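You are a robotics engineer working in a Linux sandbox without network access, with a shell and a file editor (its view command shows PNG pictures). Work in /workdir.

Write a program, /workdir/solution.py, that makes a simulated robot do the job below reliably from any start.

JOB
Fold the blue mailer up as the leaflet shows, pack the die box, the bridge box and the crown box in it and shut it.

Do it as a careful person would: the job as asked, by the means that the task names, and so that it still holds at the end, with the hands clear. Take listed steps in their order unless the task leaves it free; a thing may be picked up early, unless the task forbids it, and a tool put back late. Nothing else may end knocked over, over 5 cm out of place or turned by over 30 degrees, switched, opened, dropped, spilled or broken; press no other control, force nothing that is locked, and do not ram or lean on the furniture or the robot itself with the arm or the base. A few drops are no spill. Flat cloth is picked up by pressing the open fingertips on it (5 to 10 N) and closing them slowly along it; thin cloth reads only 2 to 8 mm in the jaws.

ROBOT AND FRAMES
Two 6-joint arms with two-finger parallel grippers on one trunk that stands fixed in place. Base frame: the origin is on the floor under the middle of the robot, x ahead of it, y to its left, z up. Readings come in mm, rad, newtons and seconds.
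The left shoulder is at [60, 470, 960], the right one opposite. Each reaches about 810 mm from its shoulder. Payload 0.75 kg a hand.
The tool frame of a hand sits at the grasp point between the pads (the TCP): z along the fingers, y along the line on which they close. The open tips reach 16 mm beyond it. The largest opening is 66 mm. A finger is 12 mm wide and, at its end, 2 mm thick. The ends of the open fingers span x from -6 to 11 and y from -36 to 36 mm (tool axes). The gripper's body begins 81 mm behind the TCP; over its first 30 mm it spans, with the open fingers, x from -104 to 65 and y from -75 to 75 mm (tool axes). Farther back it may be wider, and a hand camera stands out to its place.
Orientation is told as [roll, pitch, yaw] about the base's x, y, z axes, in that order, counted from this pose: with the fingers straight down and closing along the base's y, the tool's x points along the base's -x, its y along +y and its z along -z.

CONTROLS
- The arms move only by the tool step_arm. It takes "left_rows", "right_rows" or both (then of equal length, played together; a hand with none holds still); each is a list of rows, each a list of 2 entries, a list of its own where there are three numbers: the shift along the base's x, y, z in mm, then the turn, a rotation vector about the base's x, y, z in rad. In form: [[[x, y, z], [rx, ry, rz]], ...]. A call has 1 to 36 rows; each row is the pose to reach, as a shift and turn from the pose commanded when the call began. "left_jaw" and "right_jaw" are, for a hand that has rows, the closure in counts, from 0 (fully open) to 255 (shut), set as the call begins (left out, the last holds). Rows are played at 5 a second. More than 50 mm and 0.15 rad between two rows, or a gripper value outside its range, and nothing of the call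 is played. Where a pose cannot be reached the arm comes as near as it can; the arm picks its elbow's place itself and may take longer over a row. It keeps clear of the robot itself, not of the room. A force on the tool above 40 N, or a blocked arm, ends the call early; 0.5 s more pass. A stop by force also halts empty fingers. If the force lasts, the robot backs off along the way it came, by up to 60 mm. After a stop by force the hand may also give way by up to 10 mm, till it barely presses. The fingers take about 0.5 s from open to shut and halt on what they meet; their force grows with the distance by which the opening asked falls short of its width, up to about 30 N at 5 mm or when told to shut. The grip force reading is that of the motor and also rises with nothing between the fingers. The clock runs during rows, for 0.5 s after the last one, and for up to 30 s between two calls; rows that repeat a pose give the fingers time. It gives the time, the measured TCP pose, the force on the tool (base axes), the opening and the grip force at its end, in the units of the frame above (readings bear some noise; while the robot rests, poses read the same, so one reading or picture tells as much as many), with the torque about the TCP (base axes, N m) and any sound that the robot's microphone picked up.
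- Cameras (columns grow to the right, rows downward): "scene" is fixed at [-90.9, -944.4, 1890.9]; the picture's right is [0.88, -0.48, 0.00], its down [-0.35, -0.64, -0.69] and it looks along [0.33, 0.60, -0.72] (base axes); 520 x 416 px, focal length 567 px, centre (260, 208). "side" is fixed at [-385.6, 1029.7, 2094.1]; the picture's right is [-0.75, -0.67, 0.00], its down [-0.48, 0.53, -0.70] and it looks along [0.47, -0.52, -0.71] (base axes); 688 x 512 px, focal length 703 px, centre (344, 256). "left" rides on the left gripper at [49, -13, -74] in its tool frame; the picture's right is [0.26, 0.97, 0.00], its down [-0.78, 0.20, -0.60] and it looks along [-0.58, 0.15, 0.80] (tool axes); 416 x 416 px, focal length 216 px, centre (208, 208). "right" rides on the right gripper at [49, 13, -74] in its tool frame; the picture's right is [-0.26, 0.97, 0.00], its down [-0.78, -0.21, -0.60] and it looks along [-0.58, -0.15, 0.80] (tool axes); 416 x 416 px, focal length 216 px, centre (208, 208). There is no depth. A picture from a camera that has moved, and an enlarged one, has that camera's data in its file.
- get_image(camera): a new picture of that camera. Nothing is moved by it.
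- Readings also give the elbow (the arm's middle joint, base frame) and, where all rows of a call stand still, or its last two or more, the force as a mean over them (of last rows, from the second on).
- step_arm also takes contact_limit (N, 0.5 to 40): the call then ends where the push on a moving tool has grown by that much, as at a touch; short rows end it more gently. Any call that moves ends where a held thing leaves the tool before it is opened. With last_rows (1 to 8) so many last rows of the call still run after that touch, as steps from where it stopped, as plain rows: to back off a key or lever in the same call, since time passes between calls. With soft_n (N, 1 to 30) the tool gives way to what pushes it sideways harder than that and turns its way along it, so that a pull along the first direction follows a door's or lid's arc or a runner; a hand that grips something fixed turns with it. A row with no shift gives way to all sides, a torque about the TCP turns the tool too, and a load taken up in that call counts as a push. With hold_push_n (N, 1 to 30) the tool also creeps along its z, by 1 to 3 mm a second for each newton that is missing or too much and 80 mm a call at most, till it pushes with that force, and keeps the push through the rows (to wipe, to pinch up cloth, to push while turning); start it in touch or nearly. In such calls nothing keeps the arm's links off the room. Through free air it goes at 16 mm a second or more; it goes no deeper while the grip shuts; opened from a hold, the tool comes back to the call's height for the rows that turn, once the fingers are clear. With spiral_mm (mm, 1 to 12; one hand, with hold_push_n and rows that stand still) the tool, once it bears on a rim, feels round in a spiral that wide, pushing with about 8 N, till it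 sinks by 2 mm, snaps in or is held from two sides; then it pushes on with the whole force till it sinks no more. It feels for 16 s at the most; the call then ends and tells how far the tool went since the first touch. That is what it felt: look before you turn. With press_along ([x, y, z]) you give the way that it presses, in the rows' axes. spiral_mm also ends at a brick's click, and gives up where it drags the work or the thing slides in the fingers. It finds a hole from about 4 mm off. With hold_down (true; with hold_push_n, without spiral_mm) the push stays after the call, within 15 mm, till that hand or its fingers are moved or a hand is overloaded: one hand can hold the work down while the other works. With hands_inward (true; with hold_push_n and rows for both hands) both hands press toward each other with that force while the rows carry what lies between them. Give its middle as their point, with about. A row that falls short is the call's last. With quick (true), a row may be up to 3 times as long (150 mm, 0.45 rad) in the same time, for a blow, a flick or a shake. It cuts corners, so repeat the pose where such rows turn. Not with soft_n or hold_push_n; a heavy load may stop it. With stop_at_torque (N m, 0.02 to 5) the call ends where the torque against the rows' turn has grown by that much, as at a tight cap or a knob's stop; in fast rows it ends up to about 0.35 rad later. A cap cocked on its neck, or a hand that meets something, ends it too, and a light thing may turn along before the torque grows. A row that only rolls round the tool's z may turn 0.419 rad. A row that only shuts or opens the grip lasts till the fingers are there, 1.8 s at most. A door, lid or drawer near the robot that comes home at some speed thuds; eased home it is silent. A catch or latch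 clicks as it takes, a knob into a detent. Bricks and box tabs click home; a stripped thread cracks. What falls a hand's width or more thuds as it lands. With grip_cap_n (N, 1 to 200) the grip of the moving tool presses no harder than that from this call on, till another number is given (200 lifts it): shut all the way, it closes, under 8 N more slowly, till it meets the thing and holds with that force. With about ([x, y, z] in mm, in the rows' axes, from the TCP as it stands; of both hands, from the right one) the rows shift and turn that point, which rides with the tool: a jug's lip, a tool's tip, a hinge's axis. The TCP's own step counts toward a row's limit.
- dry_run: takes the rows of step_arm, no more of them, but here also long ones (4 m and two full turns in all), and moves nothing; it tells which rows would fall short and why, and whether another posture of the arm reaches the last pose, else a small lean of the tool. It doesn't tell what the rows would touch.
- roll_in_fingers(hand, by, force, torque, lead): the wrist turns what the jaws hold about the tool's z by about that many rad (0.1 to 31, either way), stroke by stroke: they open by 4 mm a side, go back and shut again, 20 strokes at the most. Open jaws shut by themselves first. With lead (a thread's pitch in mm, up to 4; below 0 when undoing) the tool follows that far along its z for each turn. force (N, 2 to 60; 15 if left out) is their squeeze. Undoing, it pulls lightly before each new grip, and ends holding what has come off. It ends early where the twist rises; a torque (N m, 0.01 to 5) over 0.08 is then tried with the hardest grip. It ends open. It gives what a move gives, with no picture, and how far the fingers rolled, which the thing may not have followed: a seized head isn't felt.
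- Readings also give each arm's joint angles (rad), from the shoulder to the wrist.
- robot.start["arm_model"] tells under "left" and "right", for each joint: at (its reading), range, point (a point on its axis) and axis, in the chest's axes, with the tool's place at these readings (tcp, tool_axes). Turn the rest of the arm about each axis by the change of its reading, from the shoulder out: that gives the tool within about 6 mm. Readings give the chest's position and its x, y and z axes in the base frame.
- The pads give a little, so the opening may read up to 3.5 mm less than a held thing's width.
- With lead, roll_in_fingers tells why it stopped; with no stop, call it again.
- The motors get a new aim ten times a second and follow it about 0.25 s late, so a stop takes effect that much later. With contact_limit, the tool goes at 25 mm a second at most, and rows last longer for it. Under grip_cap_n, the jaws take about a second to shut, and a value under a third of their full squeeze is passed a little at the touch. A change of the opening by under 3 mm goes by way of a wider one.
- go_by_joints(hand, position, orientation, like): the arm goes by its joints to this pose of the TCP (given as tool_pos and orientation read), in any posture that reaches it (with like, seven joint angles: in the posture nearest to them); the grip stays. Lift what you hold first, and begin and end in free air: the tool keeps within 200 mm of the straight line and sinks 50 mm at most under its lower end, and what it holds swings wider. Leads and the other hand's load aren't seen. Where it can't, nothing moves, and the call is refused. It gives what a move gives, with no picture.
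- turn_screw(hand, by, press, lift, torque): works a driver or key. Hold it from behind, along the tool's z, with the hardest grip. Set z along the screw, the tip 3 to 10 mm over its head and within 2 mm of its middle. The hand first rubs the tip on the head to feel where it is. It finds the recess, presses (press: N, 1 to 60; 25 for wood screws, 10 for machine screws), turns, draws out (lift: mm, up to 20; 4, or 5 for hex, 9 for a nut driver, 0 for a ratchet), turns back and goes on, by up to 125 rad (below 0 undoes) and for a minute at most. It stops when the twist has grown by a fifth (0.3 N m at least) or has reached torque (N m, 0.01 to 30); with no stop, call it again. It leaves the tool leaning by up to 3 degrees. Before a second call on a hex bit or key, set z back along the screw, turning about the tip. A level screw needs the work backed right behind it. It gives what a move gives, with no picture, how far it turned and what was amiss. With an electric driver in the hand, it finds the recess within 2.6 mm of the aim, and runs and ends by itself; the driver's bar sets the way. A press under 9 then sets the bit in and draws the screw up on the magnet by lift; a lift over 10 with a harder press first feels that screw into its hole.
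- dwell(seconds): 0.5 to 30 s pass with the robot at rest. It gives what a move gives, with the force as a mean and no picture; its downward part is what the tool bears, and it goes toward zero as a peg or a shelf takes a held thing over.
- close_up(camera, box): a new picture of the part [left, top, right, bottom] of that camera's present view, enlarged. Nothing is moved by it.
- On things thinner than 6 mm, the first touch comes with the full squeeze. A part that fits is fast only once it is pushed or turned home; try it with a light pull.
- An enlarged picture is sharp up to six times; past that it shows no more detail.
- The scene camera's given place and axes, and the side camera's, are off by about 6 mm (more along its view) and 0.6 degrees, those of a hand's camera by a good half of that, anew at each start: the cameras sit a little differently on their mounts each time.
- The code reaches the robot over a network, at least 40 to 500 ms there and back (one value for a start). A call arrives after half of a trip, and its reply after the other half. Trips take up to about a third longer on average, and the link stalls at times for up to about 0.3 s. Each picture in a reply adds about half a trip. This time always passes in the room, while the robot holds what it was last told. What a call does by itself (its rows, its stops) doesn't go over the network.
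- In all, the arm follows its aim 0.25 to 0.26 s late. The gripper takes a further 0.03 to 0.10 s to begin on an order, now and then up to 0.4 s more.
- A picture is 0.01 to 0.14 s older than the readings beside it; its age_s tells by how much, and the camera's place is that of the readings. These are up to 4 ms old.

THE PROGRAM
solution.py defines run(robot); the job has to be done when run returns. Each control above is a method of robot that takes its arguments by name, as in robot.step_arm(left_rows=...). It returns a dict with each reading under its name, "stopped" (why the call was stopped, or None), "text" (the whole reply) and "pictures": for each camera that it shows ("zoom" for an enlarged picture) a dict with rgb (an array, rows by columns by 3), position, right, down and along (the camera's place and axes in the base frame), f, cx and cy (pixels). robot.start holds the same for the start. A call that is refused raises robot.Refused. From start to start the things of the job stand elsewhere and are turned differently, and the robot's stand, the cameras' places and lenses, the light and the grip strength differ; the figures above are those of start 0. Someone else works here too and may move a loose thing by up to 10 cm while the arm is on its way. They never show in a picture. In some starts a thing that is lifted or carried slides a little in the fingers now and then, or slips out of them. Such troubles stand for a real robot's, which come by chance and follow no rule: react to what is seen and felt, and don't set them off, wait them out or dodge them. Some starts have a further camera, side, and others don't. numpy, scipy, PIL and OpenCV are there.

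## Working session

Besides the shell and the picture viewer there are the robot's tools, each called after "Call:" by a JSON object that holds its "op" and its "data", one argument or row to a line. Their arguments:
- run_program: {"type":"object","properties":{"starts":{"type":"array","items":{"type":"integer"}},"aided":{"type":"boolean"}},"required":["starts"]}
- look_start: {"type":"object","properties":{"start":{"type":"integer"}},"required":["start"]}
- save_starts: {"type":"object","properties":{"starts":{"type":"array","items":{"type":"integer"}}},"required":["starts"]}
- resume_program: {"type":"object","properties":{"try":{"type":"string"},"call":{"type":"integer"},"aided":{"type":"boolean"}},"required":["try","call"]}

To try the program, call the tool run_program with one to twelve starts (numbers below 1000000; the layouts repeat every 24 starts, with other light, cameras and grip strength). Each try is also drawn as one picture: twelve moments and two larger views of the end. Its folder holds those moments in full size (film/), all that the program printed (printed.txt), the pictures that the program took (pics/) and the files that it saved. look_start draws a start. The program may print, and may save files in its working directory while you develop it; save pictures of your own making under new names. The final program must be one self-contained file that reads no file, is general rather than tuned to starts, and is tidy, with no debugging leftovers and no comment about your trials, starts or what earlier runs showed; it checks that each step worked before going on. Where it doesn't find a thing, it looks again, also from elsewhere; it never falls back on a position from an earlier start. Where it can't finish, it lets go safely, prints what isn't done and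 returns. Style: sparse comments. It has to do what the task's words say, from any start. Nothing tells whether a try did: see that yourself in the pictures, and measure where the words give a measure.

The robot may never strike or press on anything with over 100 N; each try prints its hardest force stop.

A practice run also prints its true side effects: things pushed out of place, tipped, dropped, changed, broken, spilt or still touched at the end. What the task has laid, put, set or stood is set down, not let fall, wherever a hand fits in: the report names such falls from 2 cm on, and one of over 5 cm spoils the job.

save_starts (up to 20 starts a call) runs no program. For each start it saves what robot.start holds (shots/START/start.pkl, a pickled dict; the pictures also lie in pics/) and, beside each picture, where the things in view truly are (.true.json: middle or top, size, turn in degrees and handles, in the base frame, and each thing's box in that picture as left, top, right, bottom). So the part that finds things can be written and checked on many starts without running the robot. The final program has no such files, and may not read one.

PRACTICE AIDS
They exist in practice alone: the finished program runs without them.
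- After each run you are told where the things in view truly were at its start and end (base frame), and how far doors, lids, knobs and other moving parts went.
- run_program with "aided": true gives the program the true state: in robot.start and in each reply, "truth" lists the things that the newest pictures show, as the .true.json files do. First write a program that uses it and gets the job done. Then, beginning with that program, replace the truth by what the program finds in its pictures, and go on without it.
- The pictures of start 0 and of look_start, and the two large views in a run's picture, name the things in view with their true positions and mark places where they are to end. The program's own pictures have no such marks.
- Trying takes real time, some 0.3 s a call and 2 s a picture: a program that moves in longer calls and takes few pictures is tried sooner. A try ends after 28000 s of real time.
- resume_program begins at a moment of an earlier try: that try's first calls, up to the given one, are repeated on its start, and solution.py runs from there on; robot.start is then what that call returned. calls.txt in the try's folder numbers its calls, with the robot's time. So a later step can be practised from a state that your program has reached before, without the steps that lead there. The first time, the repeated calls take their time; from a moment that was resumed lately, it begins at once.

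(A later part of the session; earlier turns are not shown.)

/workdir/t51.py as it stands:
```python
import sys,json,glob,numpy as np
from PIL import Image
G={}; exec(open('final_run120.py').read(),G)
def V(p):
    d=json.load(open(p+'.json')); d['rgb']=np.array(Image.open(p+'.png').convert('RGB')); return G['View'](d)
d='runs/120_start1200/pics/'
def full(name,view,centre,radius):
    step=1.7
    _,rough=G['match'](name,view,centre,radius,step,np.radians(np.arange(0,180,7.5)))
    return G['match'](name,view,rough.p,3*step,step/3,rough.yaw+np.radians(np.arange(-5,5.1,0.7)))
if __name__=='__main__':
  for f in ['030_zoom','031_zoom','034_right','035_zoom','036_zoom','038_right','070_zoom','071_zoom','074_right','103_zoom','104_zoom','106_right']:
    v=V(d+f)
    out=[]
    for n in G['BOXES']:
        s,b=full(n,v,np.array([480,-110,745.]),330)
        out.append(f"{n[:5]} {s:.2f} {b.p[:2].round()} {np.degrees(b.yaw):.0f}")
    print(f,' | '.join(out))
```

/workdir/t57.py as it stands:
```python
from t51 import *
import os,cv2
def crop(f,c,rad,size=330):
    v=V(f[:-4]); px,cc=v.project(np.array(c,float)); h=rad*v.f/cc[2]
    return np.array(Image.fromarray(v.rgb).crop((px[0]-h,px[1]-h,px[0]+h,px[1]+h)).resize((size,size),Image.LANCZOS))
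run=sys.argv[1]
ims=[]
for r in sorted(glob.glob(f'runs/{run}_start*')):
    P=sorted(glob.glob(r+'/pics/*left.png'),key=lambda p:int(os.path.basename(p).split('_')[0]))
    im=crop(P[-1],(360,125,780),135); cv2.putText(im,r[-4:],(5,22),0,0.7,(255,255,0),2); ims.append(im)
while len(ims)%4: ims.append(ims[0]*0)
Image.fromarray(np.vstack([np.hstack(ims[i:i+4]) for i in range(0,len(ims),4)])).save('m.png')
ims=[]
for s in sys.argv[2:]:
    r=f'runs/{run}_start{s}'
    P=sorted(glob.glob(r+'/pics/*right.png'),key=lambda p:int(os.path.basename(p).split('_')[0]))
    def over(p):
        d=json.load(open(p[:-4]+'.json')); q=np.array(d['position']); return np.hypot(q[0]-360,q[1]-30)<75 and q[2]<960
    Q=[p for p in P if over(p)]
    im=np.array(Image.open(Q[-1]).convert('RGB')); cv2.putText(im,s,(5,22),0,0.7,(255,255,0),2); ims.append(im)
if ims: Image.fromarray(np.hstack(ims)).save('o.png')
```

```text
truly, at the start (base frame, mm): blue mailer middle [378.0, 189.0, 741.0], turned -99.0 degrees; die box middle [393.0, -116.0, 755.0], turned 88.0 degrees; blue mailer inside top [382.0, 188.0, 743.0], turned -99.0 degrees; bridge box middle [478.0, -128.0, 754.0], turned 81.0 degrees; crown box middle [557.0, -139.0, 754.0], turned 75.0 degrees; dispatch board middle [473.0, -127.0, 742.0], turned 82.0 degrees; blue mailer right inner wall middle [347.0, -1.0, 741.0], turned to 0.0 degrees (shut 90.0, open 0.0); blue mailer right wall top middle [353.0, 34.0, 741.0], turned to 0.0 degrees (shut 90.0, open 0.0); blue mailer front wall middle [290.0, 203.0, 741.0], turned to -0.0 degrees (shut 90.0, open 0.0); blue mailer right front ear middle [274.0, 94.0, 741.0], turned to -0.0 degrees (shut 90.0, open 0.0); blue mailer right outer wall middle [358.0, 69.0, 741.0], turned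 to -0.0 degrees (shut 90.0, open 0.0); blue mailer back wall middle [466.0, 174.0, 741.0], turned to -0.0 degrees (shut 90.0, open 0.0); blue mailer right back ear middle [447.0, 66.0, 741.0], turned to 0.0 degrees (shut 90.0, open 0.0); blue mailer left front ear middle [309.0, 311.0, 741.0], turned to -0.0 degrees (shut 90.0, open 0.0); blue mailer left outer wall middle [397.0, 308.0, 741.0], turned to -0.0 degrees (shut 90.0, open 0.0); blue mailer left back ear middle [482.0, 283.0, 741.0], turned to 0.0 degrees (shut 90.0, open 0.0)
truly, at the end (base frame, mm): blue mailer middle [363.0, 134.0, 741.0], turned -84.0 degrees; die box middle [375.0, 170.0, 753.0], turned -86.0 degrees; blue mailer inside top [367.0, 134.0, 743.0], turned -84.0 degrees; bridge box middle [338.0, 101.0, 752.0], turned 95.0 degrees; crown box middle [389.0, 105.0, 752.0], turned 95.0 degrees; folded teal shirt middle [529.0, 643.0, 769.0], turned -89.0 degrees; folded teal shirt middle [536.0, 646.0, 749.0], turned -91.0 degrees; dispatch board middle [465.0, -139.0, 742.0], turned 90.0 degrees; blue mailer left wall top middle [354.0, 219.0, 807.0], turned to 86.1 degrees (shut 90.0, open 0.0); blue mailer left outer wall middle [353.0, 222.0, 774.0], turned to 89.5 degrees (shut 90.0, open 0.0); blue mailer left back ear middle [388.0, 222.0, 775.0], turned to 89.4 degrees (shut 90.0, open 0.0); blue mailer left inner wall middle [354.0, 215.0, 775.0], turned to 93.2 degrees (shut 90.0, open 0.0); blue mailer left front ear middle [319.0, 215.0, 775.0], turned to 89.4 degrees (shut 90.0, open 0.0); blue mailer left lid wing middle [364.0, 211.0, 780.0], turned to 91.2 degrees (shut 90.0, open 0.0); blue mailer lid middle [371.0, 135.0, 804.0], turned to 98.6 degrees (shut 90.0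, open 0.0)
truly, parts that move: blue mailer right inner wall turns from 90 (shut) to 0 (open) degrees: 0 at the start, -0.1 to 109.7 on the way, 91.8 at the end; blue mailer right wall top turns from 90 (shut) to 0 (open) degrees: 0 at the start, -0.7 to 90.2 on the way, 87.6 at the end; blue mailer front wall turns from 90 (shut) to 0 (open) degrees: -0 at the start, -0 to 88.5 on the way, 83.8 at the end; blue mailer right front ear turns from 90 (shut) to 0 (open) degrees: -0 at the start, -134.2 to 159.3 on the way, 89.4 at the end; blue mailer right outer wall turns from 90 (shut) to 0 (open) degrees: -0 at the start, -1.5 to 90.9 on the way, 89.5 at the end; blue mailer back wall turns from 90 (shut) to 0 (open) degrees: -0 at the start, -0.3 to 88.9 on the way, 83.8 at the end; blue mailer right back ear turns from 90 (shut) to 0 (open) degrees: 0 at the start, -1.9 to 169.5 on the way, 89.4 at the end; blue mailer left front ear turns from 90 (shut) to 0 (open) degrees: -0 at the start, -0.8 to 156.6 on the way, 89.4 at the end
push the board aside
raise the left back ear
fold the left back ear
bring the blank into place
raise the left inner wall
raise the left inner wall
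raise the front wall
could not raise the front wall: a move was cut short: stopped in row 3 (left hand): the force on the tool passed its limit at 40 N (the readings are from after the stop); the commanded pose is now the measured one
bring the blank into place
raise the front wall
could not raise the front wall: a move was cut short: stopped in row 10 (left hand): the held thing left the tool; the commanded pose is now the measured one
raise the front wall
could not raise the front wall: a move was cut short: stopped in row 8 (left hand): the force on the tool passed its limit at 40 N (the readings are from after the stop); the commanded pose is now the measured one
bring the blank into place
fold the front wall
bring the blank into place
fold the front wall
fold the left front ear
prop the front wall on its right ear
move the blank between the hands
fold the back wall
take the back wall into the right hand
fold the left outer wall
stand the back wall up
fold the left wall top
lock the left side
press the left side home
let go of the mailer
steady the mailer from the left
fold the right back ear
fold the right front ear
fold the right side
draw the mailer to the right hand
lock the right side
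press the right side home
let go of the mailer
pack the die box
pack the bridge box
pack the crown box
bring the mailer into place for the lid
steady the mailer from the left
fold the tuck flap
fold the right wing
let go of the mailer
steady the mailer from the right
fold the left wing
let go of the mailer
shut the lid
press the lid home
push the board back
the mailer is folded, packed and shut

start 4820: the program ran to its end; ended at 1218 s after 619 calls; force stops 0; side effects: none; picture: runs/126_start4820/film.png
truly, at the start (base frame, mm): blue mailer middle [372.0, 223.0, 741.0], turned -63.0 degrees; die box middle [488.0, -110.0, 755.0], turned -63.0 degrees; blue mailer inside top [376.0, 225.0, 743.0], turned -63.0 degrees; bridge box middle [408.0, -140.0, 754.0], turned -69.0 degrees; crown box middle [334.0, -169.0, 754.0], turned -75.0 degrees; blue mailer back wall middle [452.0, 263.0, 741.0], turned to -0.0 degrees (shut 90.0, open 0.0); blue mailer left back ear middle [401.0, 361.0, 741.0], turned to 0.0 degrees (shut 90.0, open 0.0); blue mailer left outer wall middle [318.0, 332.0, 741.0], turned to -0.0 degrees (shut 90.0, open 0.0); blue mailer left wall top middle [302.0, 364.0, 741.0], turned to 0.0 degrees (shut 90.0, open 0.0); blue mailer lid middle [530.0, 302.0, 741.0], turned to -0.0 degrees (shut 90.0, open 0.0); blue mailer left lid wing middle [485.0, 393.0, 741.0], turned to 0.0 degrees (shut 90.0, open 0.0); dispatch board middle [413.0, -138.0, 742.0], turned -69.0 degrees; blue mailer front wall middle [293.0, 184.0, 741.0], turned to 0.0 degrees (shut 90.0, open 0.0); blue mailer right back ear middle [500.0, 164.0, 741.0], turned to 0.0 degrees (shut 90.0, open 0.0); blue mailer left front ear middle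 [245.0, 282.0, 741.0], turned to -0.0 degrees (shut 90.0, open 0.0); blue mailer left inner wall middle [286.0, 395.0, 741.0], turned to 0.0 degrees (shut 90.0, open 0.0)
truly, at the end (base frame, mm): blue mailer middle [358.0, 123.0, 741.0], turned -82.0 degrees; die box middle [374.0, 161.0, 753.0], turned -82.0 degrees; blue mailer inside top [362.0, 123.0, 743.0], turned -82.0 degrees; bridge box middle [337.0, 91.0, 752.0], turned -82.0 degrees; crown box middle [383.0, 98.0, 752.0], turned 6.0 degrees; folded teal shirt middle [478.0, 643.0, 769.0], turned -89.0 degrees; folded teal shirt middle [485.0, 646.0, 749.0], turned -91.0 degrees; dispatch board middle [415.0, -169.0, 742.0], turned -65.0 degrees; blue mailer left wall top middle [346.0, 207.0, 807.0], turned to 86.1 degrees (shut 90.0, open 0.0); blue mailer left back ear middle [381.0, 212.0, 775.0], turned to 89.4 degrees (shut 90.0, open 0.0); blue mailer left outer wall middle [346.0, 211.0, 774.0], turned to 89.5 degrees (shut 90.0, open 0.0); blue mailer left inner wall middle [347.0, 204.0, 775.0], turned to 93.2 degrees (shut 90.0, open 0.0); blue mailer left lid wing middle [357.0, 200.0, 780.0], turned to 91.7 degrees (shut 90.0, open 0.0); blue mailer left front ear middle [312.0, 202.0, 775.0], turned to 89.4 degrees (shut 90.0, open 0.0); blue mailer lid middle [367.0, 124.0, 804.0], turned to 98.5 degrees (shut 90.0, open 0.0)
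truly, parts that move: blue mailer back wall turns from 90 (shut) to 0 (open) degrees: -0 at the start, -0.3 to 88.6 on the way, 83.9 at the end; blue mailer left back ear turns from 90 (shut) to 0 (open) degrees: 0 at the start, 0 to 93.5 on the way, 89.4 at the end; blue mailer left outer wall turns from 90 (shut) to 0 (open) degrees: -0 at the start, -0.2 to 90.5 on the way, 89.5 at the end; blue mailer left wall top turns from 90 (shut) to 0 (open) degrees: 0 at the start, -1.4 to 90 on the way, 86.1 at the end; blue mailer lid turns from 90 (shut) to 0 (open) degrees: -0 at the start, -7.6 to 98.5 on the way, 98.5 at the end; blue mailer left lid wing turns from 90 (shut) to 0 (open) degrees: 0 at the start, 0 to 172 on the way, 91.7 at the end; blue mailer front wall turns from 90 (shut) to 0 (open) degrees: 0 at the start, 0 to 88.1 on the way, 83.9 at the end; blue mailer right back ear turns from 90 (shut) to 0 (open) degrees: 0 at the start, -1 to 171 on the way, 89.4 at the end
push the board aside
push the board aside
raise the left back ear
fold the left back ear
bring the blank into place
raise the left inner wall
raise the left inner wall
raise the front wall
fold the front wall
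fold the left front ear
prop the front wall on its right ear
move the blank between the hands
fold the back wall
take the back wall into the right hand
fold the left outer wall
stand the back wall up
fold the left wall top
lock the left side
press the left side home
let go of the mailer
steady the mailer from the left
fold the right back ear
fold the right front ear
fold the right side
draw the mailer to the right hand
lock the right side
press the right side home
let go of the mailer
pack the die box
pack the bridge box
pack the crown box
bring the mailer into place for the lid
steady the mailer from the left
fold the tuck flap
fold the right wing
let go of the mailer
steady the mailer from the right
fold the left wing
let go of the mailer
shut the lid
press the lid home
the mailer is folded, packed and shut

start 4823: the program ran to its end; ended at 1032 s after 609 calls; force stops 0; side effects: none; picture: runs/126_start4823/film.png
truly, at the start (base frame, mm): blue mailer middle [340.0, 135.0, 741.0], turned -71.0 degrees; die box middle [330.0, -139.0, 755.0], turned 87.0 degrees; blue mailer inside top [344.0, 136.0, 743.0], turned -71.0 degrees; bridge box middle [413.0, -152.0, 754.0], turned 80.0 degrees; crown box middle [492.0, -165.0, 754.0], turned 74.0 degrees; blue mailer front wall middle [256.0, 106.0, 741.0], turned to 0.0 degrees (shut 90.0, open 0.0); blue mailer right outer wall middle [379.0, 20.0, 741.0], turned to -0.0 degrees (shut 90.0, open 0.0); blue mailer back wall middle [424.0, 163.0, 741.0], turned to -0.0 degrees (shut 90.0, open 0.0); blue mailer right front ear middle [292.0, 2.0, 741.0], turned to -0.0 degrees (shut 90.0, open 0.0); blue mailer right back ear middle [458.0, 59.0, 741.0], turned to 0.0 degrees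 (shut 90.0, open 0.0); blue mailer right wall top middle [390.0, -14.0, 741.0], turned to 0.0 degrees (shut 90.0, open 0.0); blue mailer left outer wall middle [301.0, 249.0, 741.0], turned to -0.0 degrees (shut 90.0, open 0.0); blue mailer left front ear middle [222.0, 210.0, 741.0], turned to -0.0 degrees (shut 90.0, open 0.0); blue mailer left back ear middle [388.0, 267.0, 741.0], turned to 0.0 degrees (shut 90.0, open 0.0); blue mailer right inner wall middle [402.0, -47.0, 741.0], turned to 0.0 degrees (shut 90.0, open 0.0); blue mailer left wall top middle [289.0, 283.0, 741.0], turned to 0.0 degrees (shut 90.0, open 0.0)
truly, at the end (base frame, mm): blue mailer middle [360.0, 124.0, 741.0], turned -84.0 degrees; blue mailer inside top [364.0, 125.0, 743.0], turned -84.0 degrees; folded teal shirt middle [479.0, 643.0, 769.0], turned -89.0 degrees; folded teal shirt middle [486.0, 646.0, 749.0], turned -91.0 degrees; dispatch board middle [405.0, -179.0, 742.0], turned 81.0 degrees; blue mailer left wall top middle [351.0, 209.0, 807.0], turned to 87.1 degrees (shut 90.0, open 0.0); blue mailer left outer wall middle [350.0, 213.0, 774.0], turned to 89.5 degrees (shut 90.0, open 0.0); blue mailer left back ear middle [385.0, 213.0, 775.0], turned to 89.4 degrees (shut 90.0, open 0.0); blue mailer left inner wall middle [351.0, 205.0, 775.0], turned to 92.2 degrees (shut 90.0, open 0.0); blue mailer left lid wing middle [361.0, 202.0, 780.0], turned to 90.5 degrees (shut 90.0, open 0.0); blue mailer left front ear middle [316.0, 205.0, 775.0], turned to 89.4 degrees (shut 90.0, open 0.0); blue mailer lid middle [368.0, 125.0, 804.0], turned to 98.3 degrees (shut 90.0, open 0.0)
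truly, parts that move: blue mailer front wall turns from 90 (shut) to 0 (open) degrees: 0 at the start, 0 to 88.4 on the way, 84.1 at the end; blue mailer right outer wall turns from 90 (shut) to 0 (open) degrees: -0 at the start, -1.5 to 90.8 on the way, 89.5 at the end; blue mailer back wall turns from 90 (shut) to 0 (open) degrees: -0 at the start, -0.3 to 88.3 on the way, 84.1 at the end; blue mailer right front ear turns from 90 (shut) to 0 (open) degrees: -0 at the start, -134.7 to 162.1 on the way, 89.4 at the end; blue mailer right back ear turns from 90 (shut) to 0 (open) degrees: 0 at the start, -2.8 to 172 on the way, 89.4 at the end; blue mailer right wall top turns from 90 (shut) to 0 (open) degrees: 0 at the start, -0.9 to 89.6 on the way, 89.6 at the end; blue mailer left outer wall turns from 90 (shut) to 0 (open) degrees: -0 at the start, -0.1 to 90.6 on the way, 89.5 at the end; blue mailer left front ear turns from 90 (shut) to 0 (open) degrees: -0 at the start, -1 to 157.1 on the way, 89.4 at the end
push the board aside
raise the left back ear
fold the left back ear
bring the blank into place
raise the left inner wall
raise the left inner wall
raise the front wall
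raise the front wall
fold the front wall
fold the left front ear
prop the front wall on its right ear
move the blank between the hands
fold the back wall
take the back wall into the right hand
fold the left outer wall
stand the back wall up
fold the left wall top
lock the left side
press the left side home
let go of the mailer
steady the mailer from the left
fold the right back ear
fold the right front ear
fold the right side
draw the mailer to the right hand
lock the right side
press the right side home
let go of the mailer
pack the die box
pack the bridge box
pack the crown box
bring the mailer into place for the lid
steady the mailer from the left
fold the tuck flap
fold the right wing
let go of the mailer
steady the mailer from the right
fold the left wing
let go of the mailer
shut the lid
shut the lid
press the lid home
the mailer is folded, packed and shut
```

```bash
cd /workdir && cmp solution.py final_run126.py && echo same; timeout 40 python t57.py 126 2>&1 | tail -3; grep -cE "truth|open\(|pickle|imwrite" solution.py; ls -la m.png o.png
```

```text
same
1
-rw-r--r-- 1 agent agent 1573697 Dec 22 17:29 m.png
-rw-r--r-- 1 agent agent  557117 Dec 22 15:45 o.png
```

View /workdir/m.png

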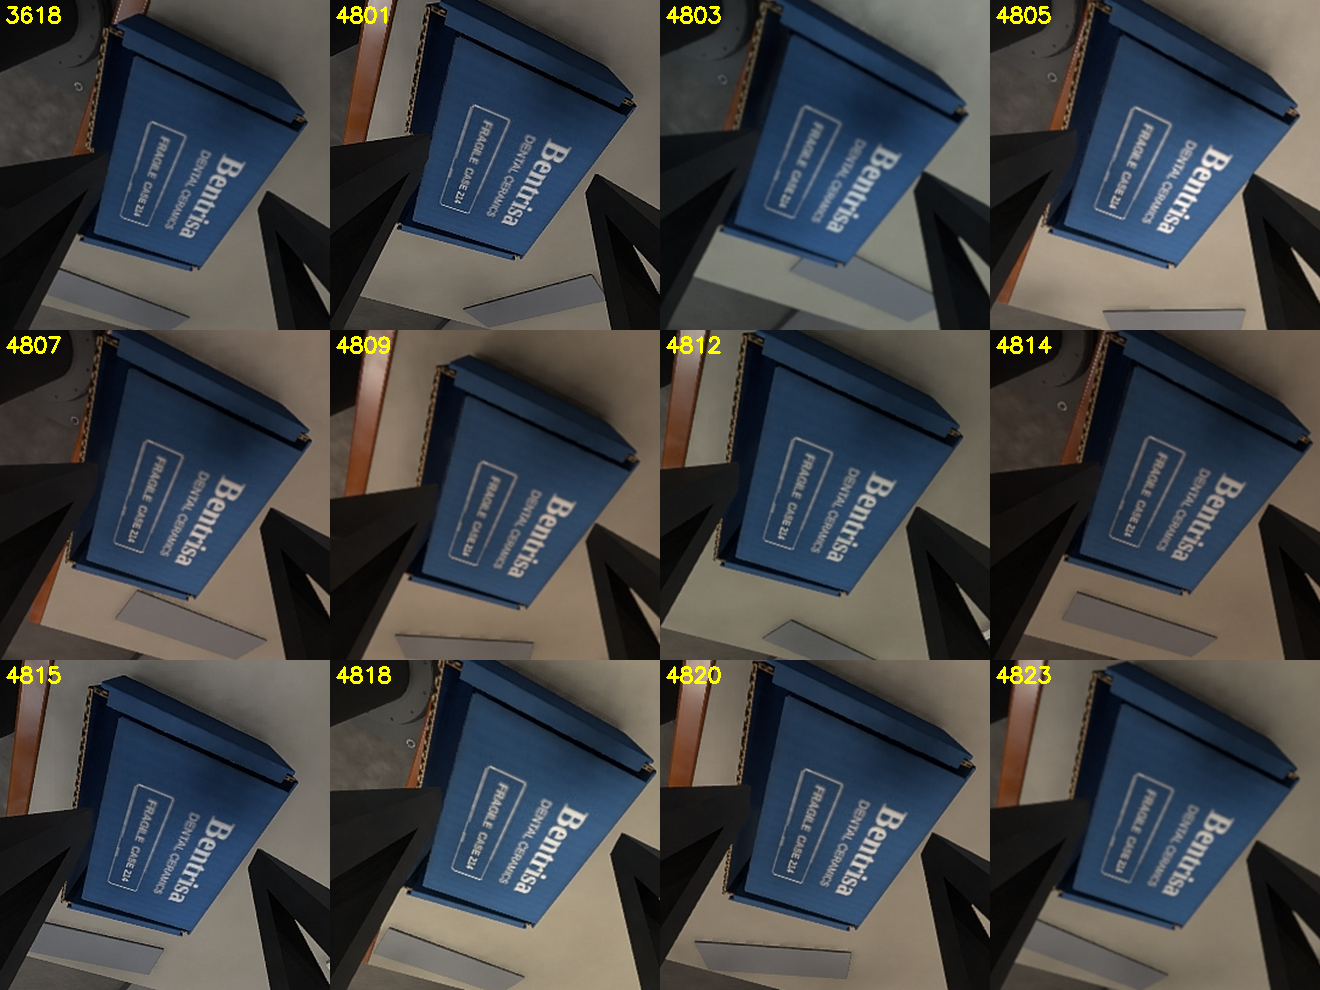

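View /workdir/o.png

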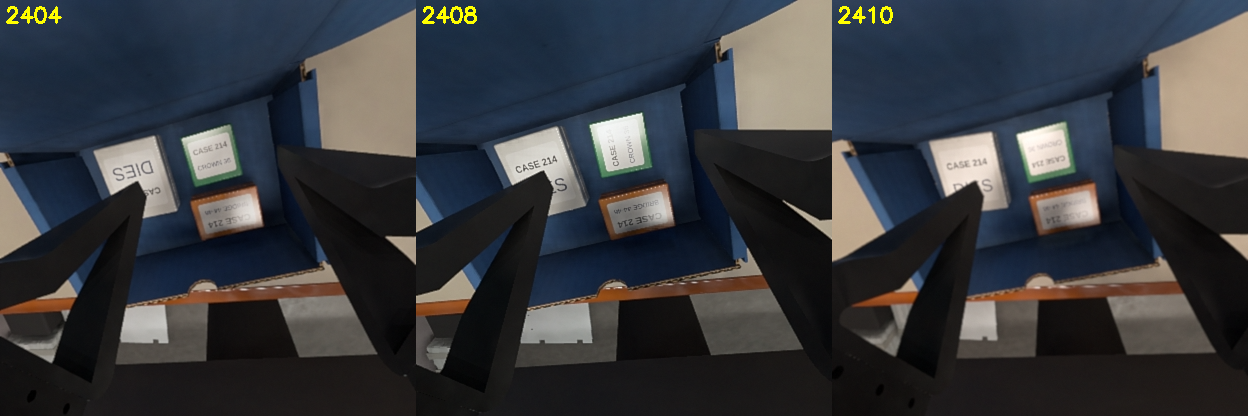

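```bash
cd /workdir && timeout 30 python t57.py 126 3618 4818 4815 4823 2>&1 | tail -3; grep -nE "truth|open\(|pickle|imwrite" solution.py; ls -la o.png
```

```text
1445:    def reopen(self, arm):
-rw-r--r-- 1 agent agent 767754 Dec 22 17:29 o.png
```

View /workdir/o.png

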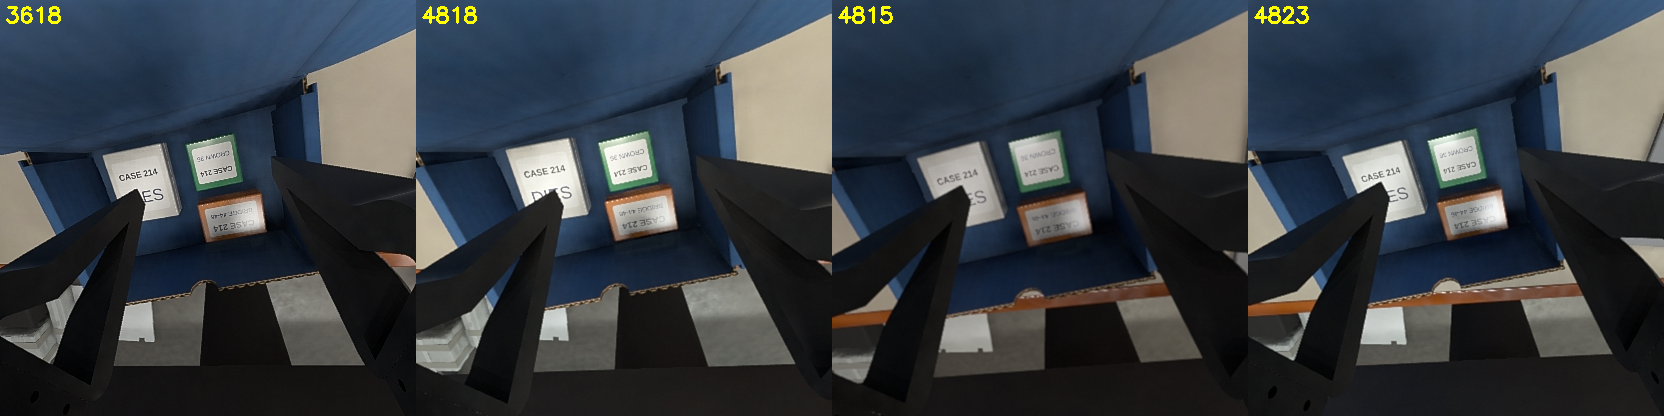

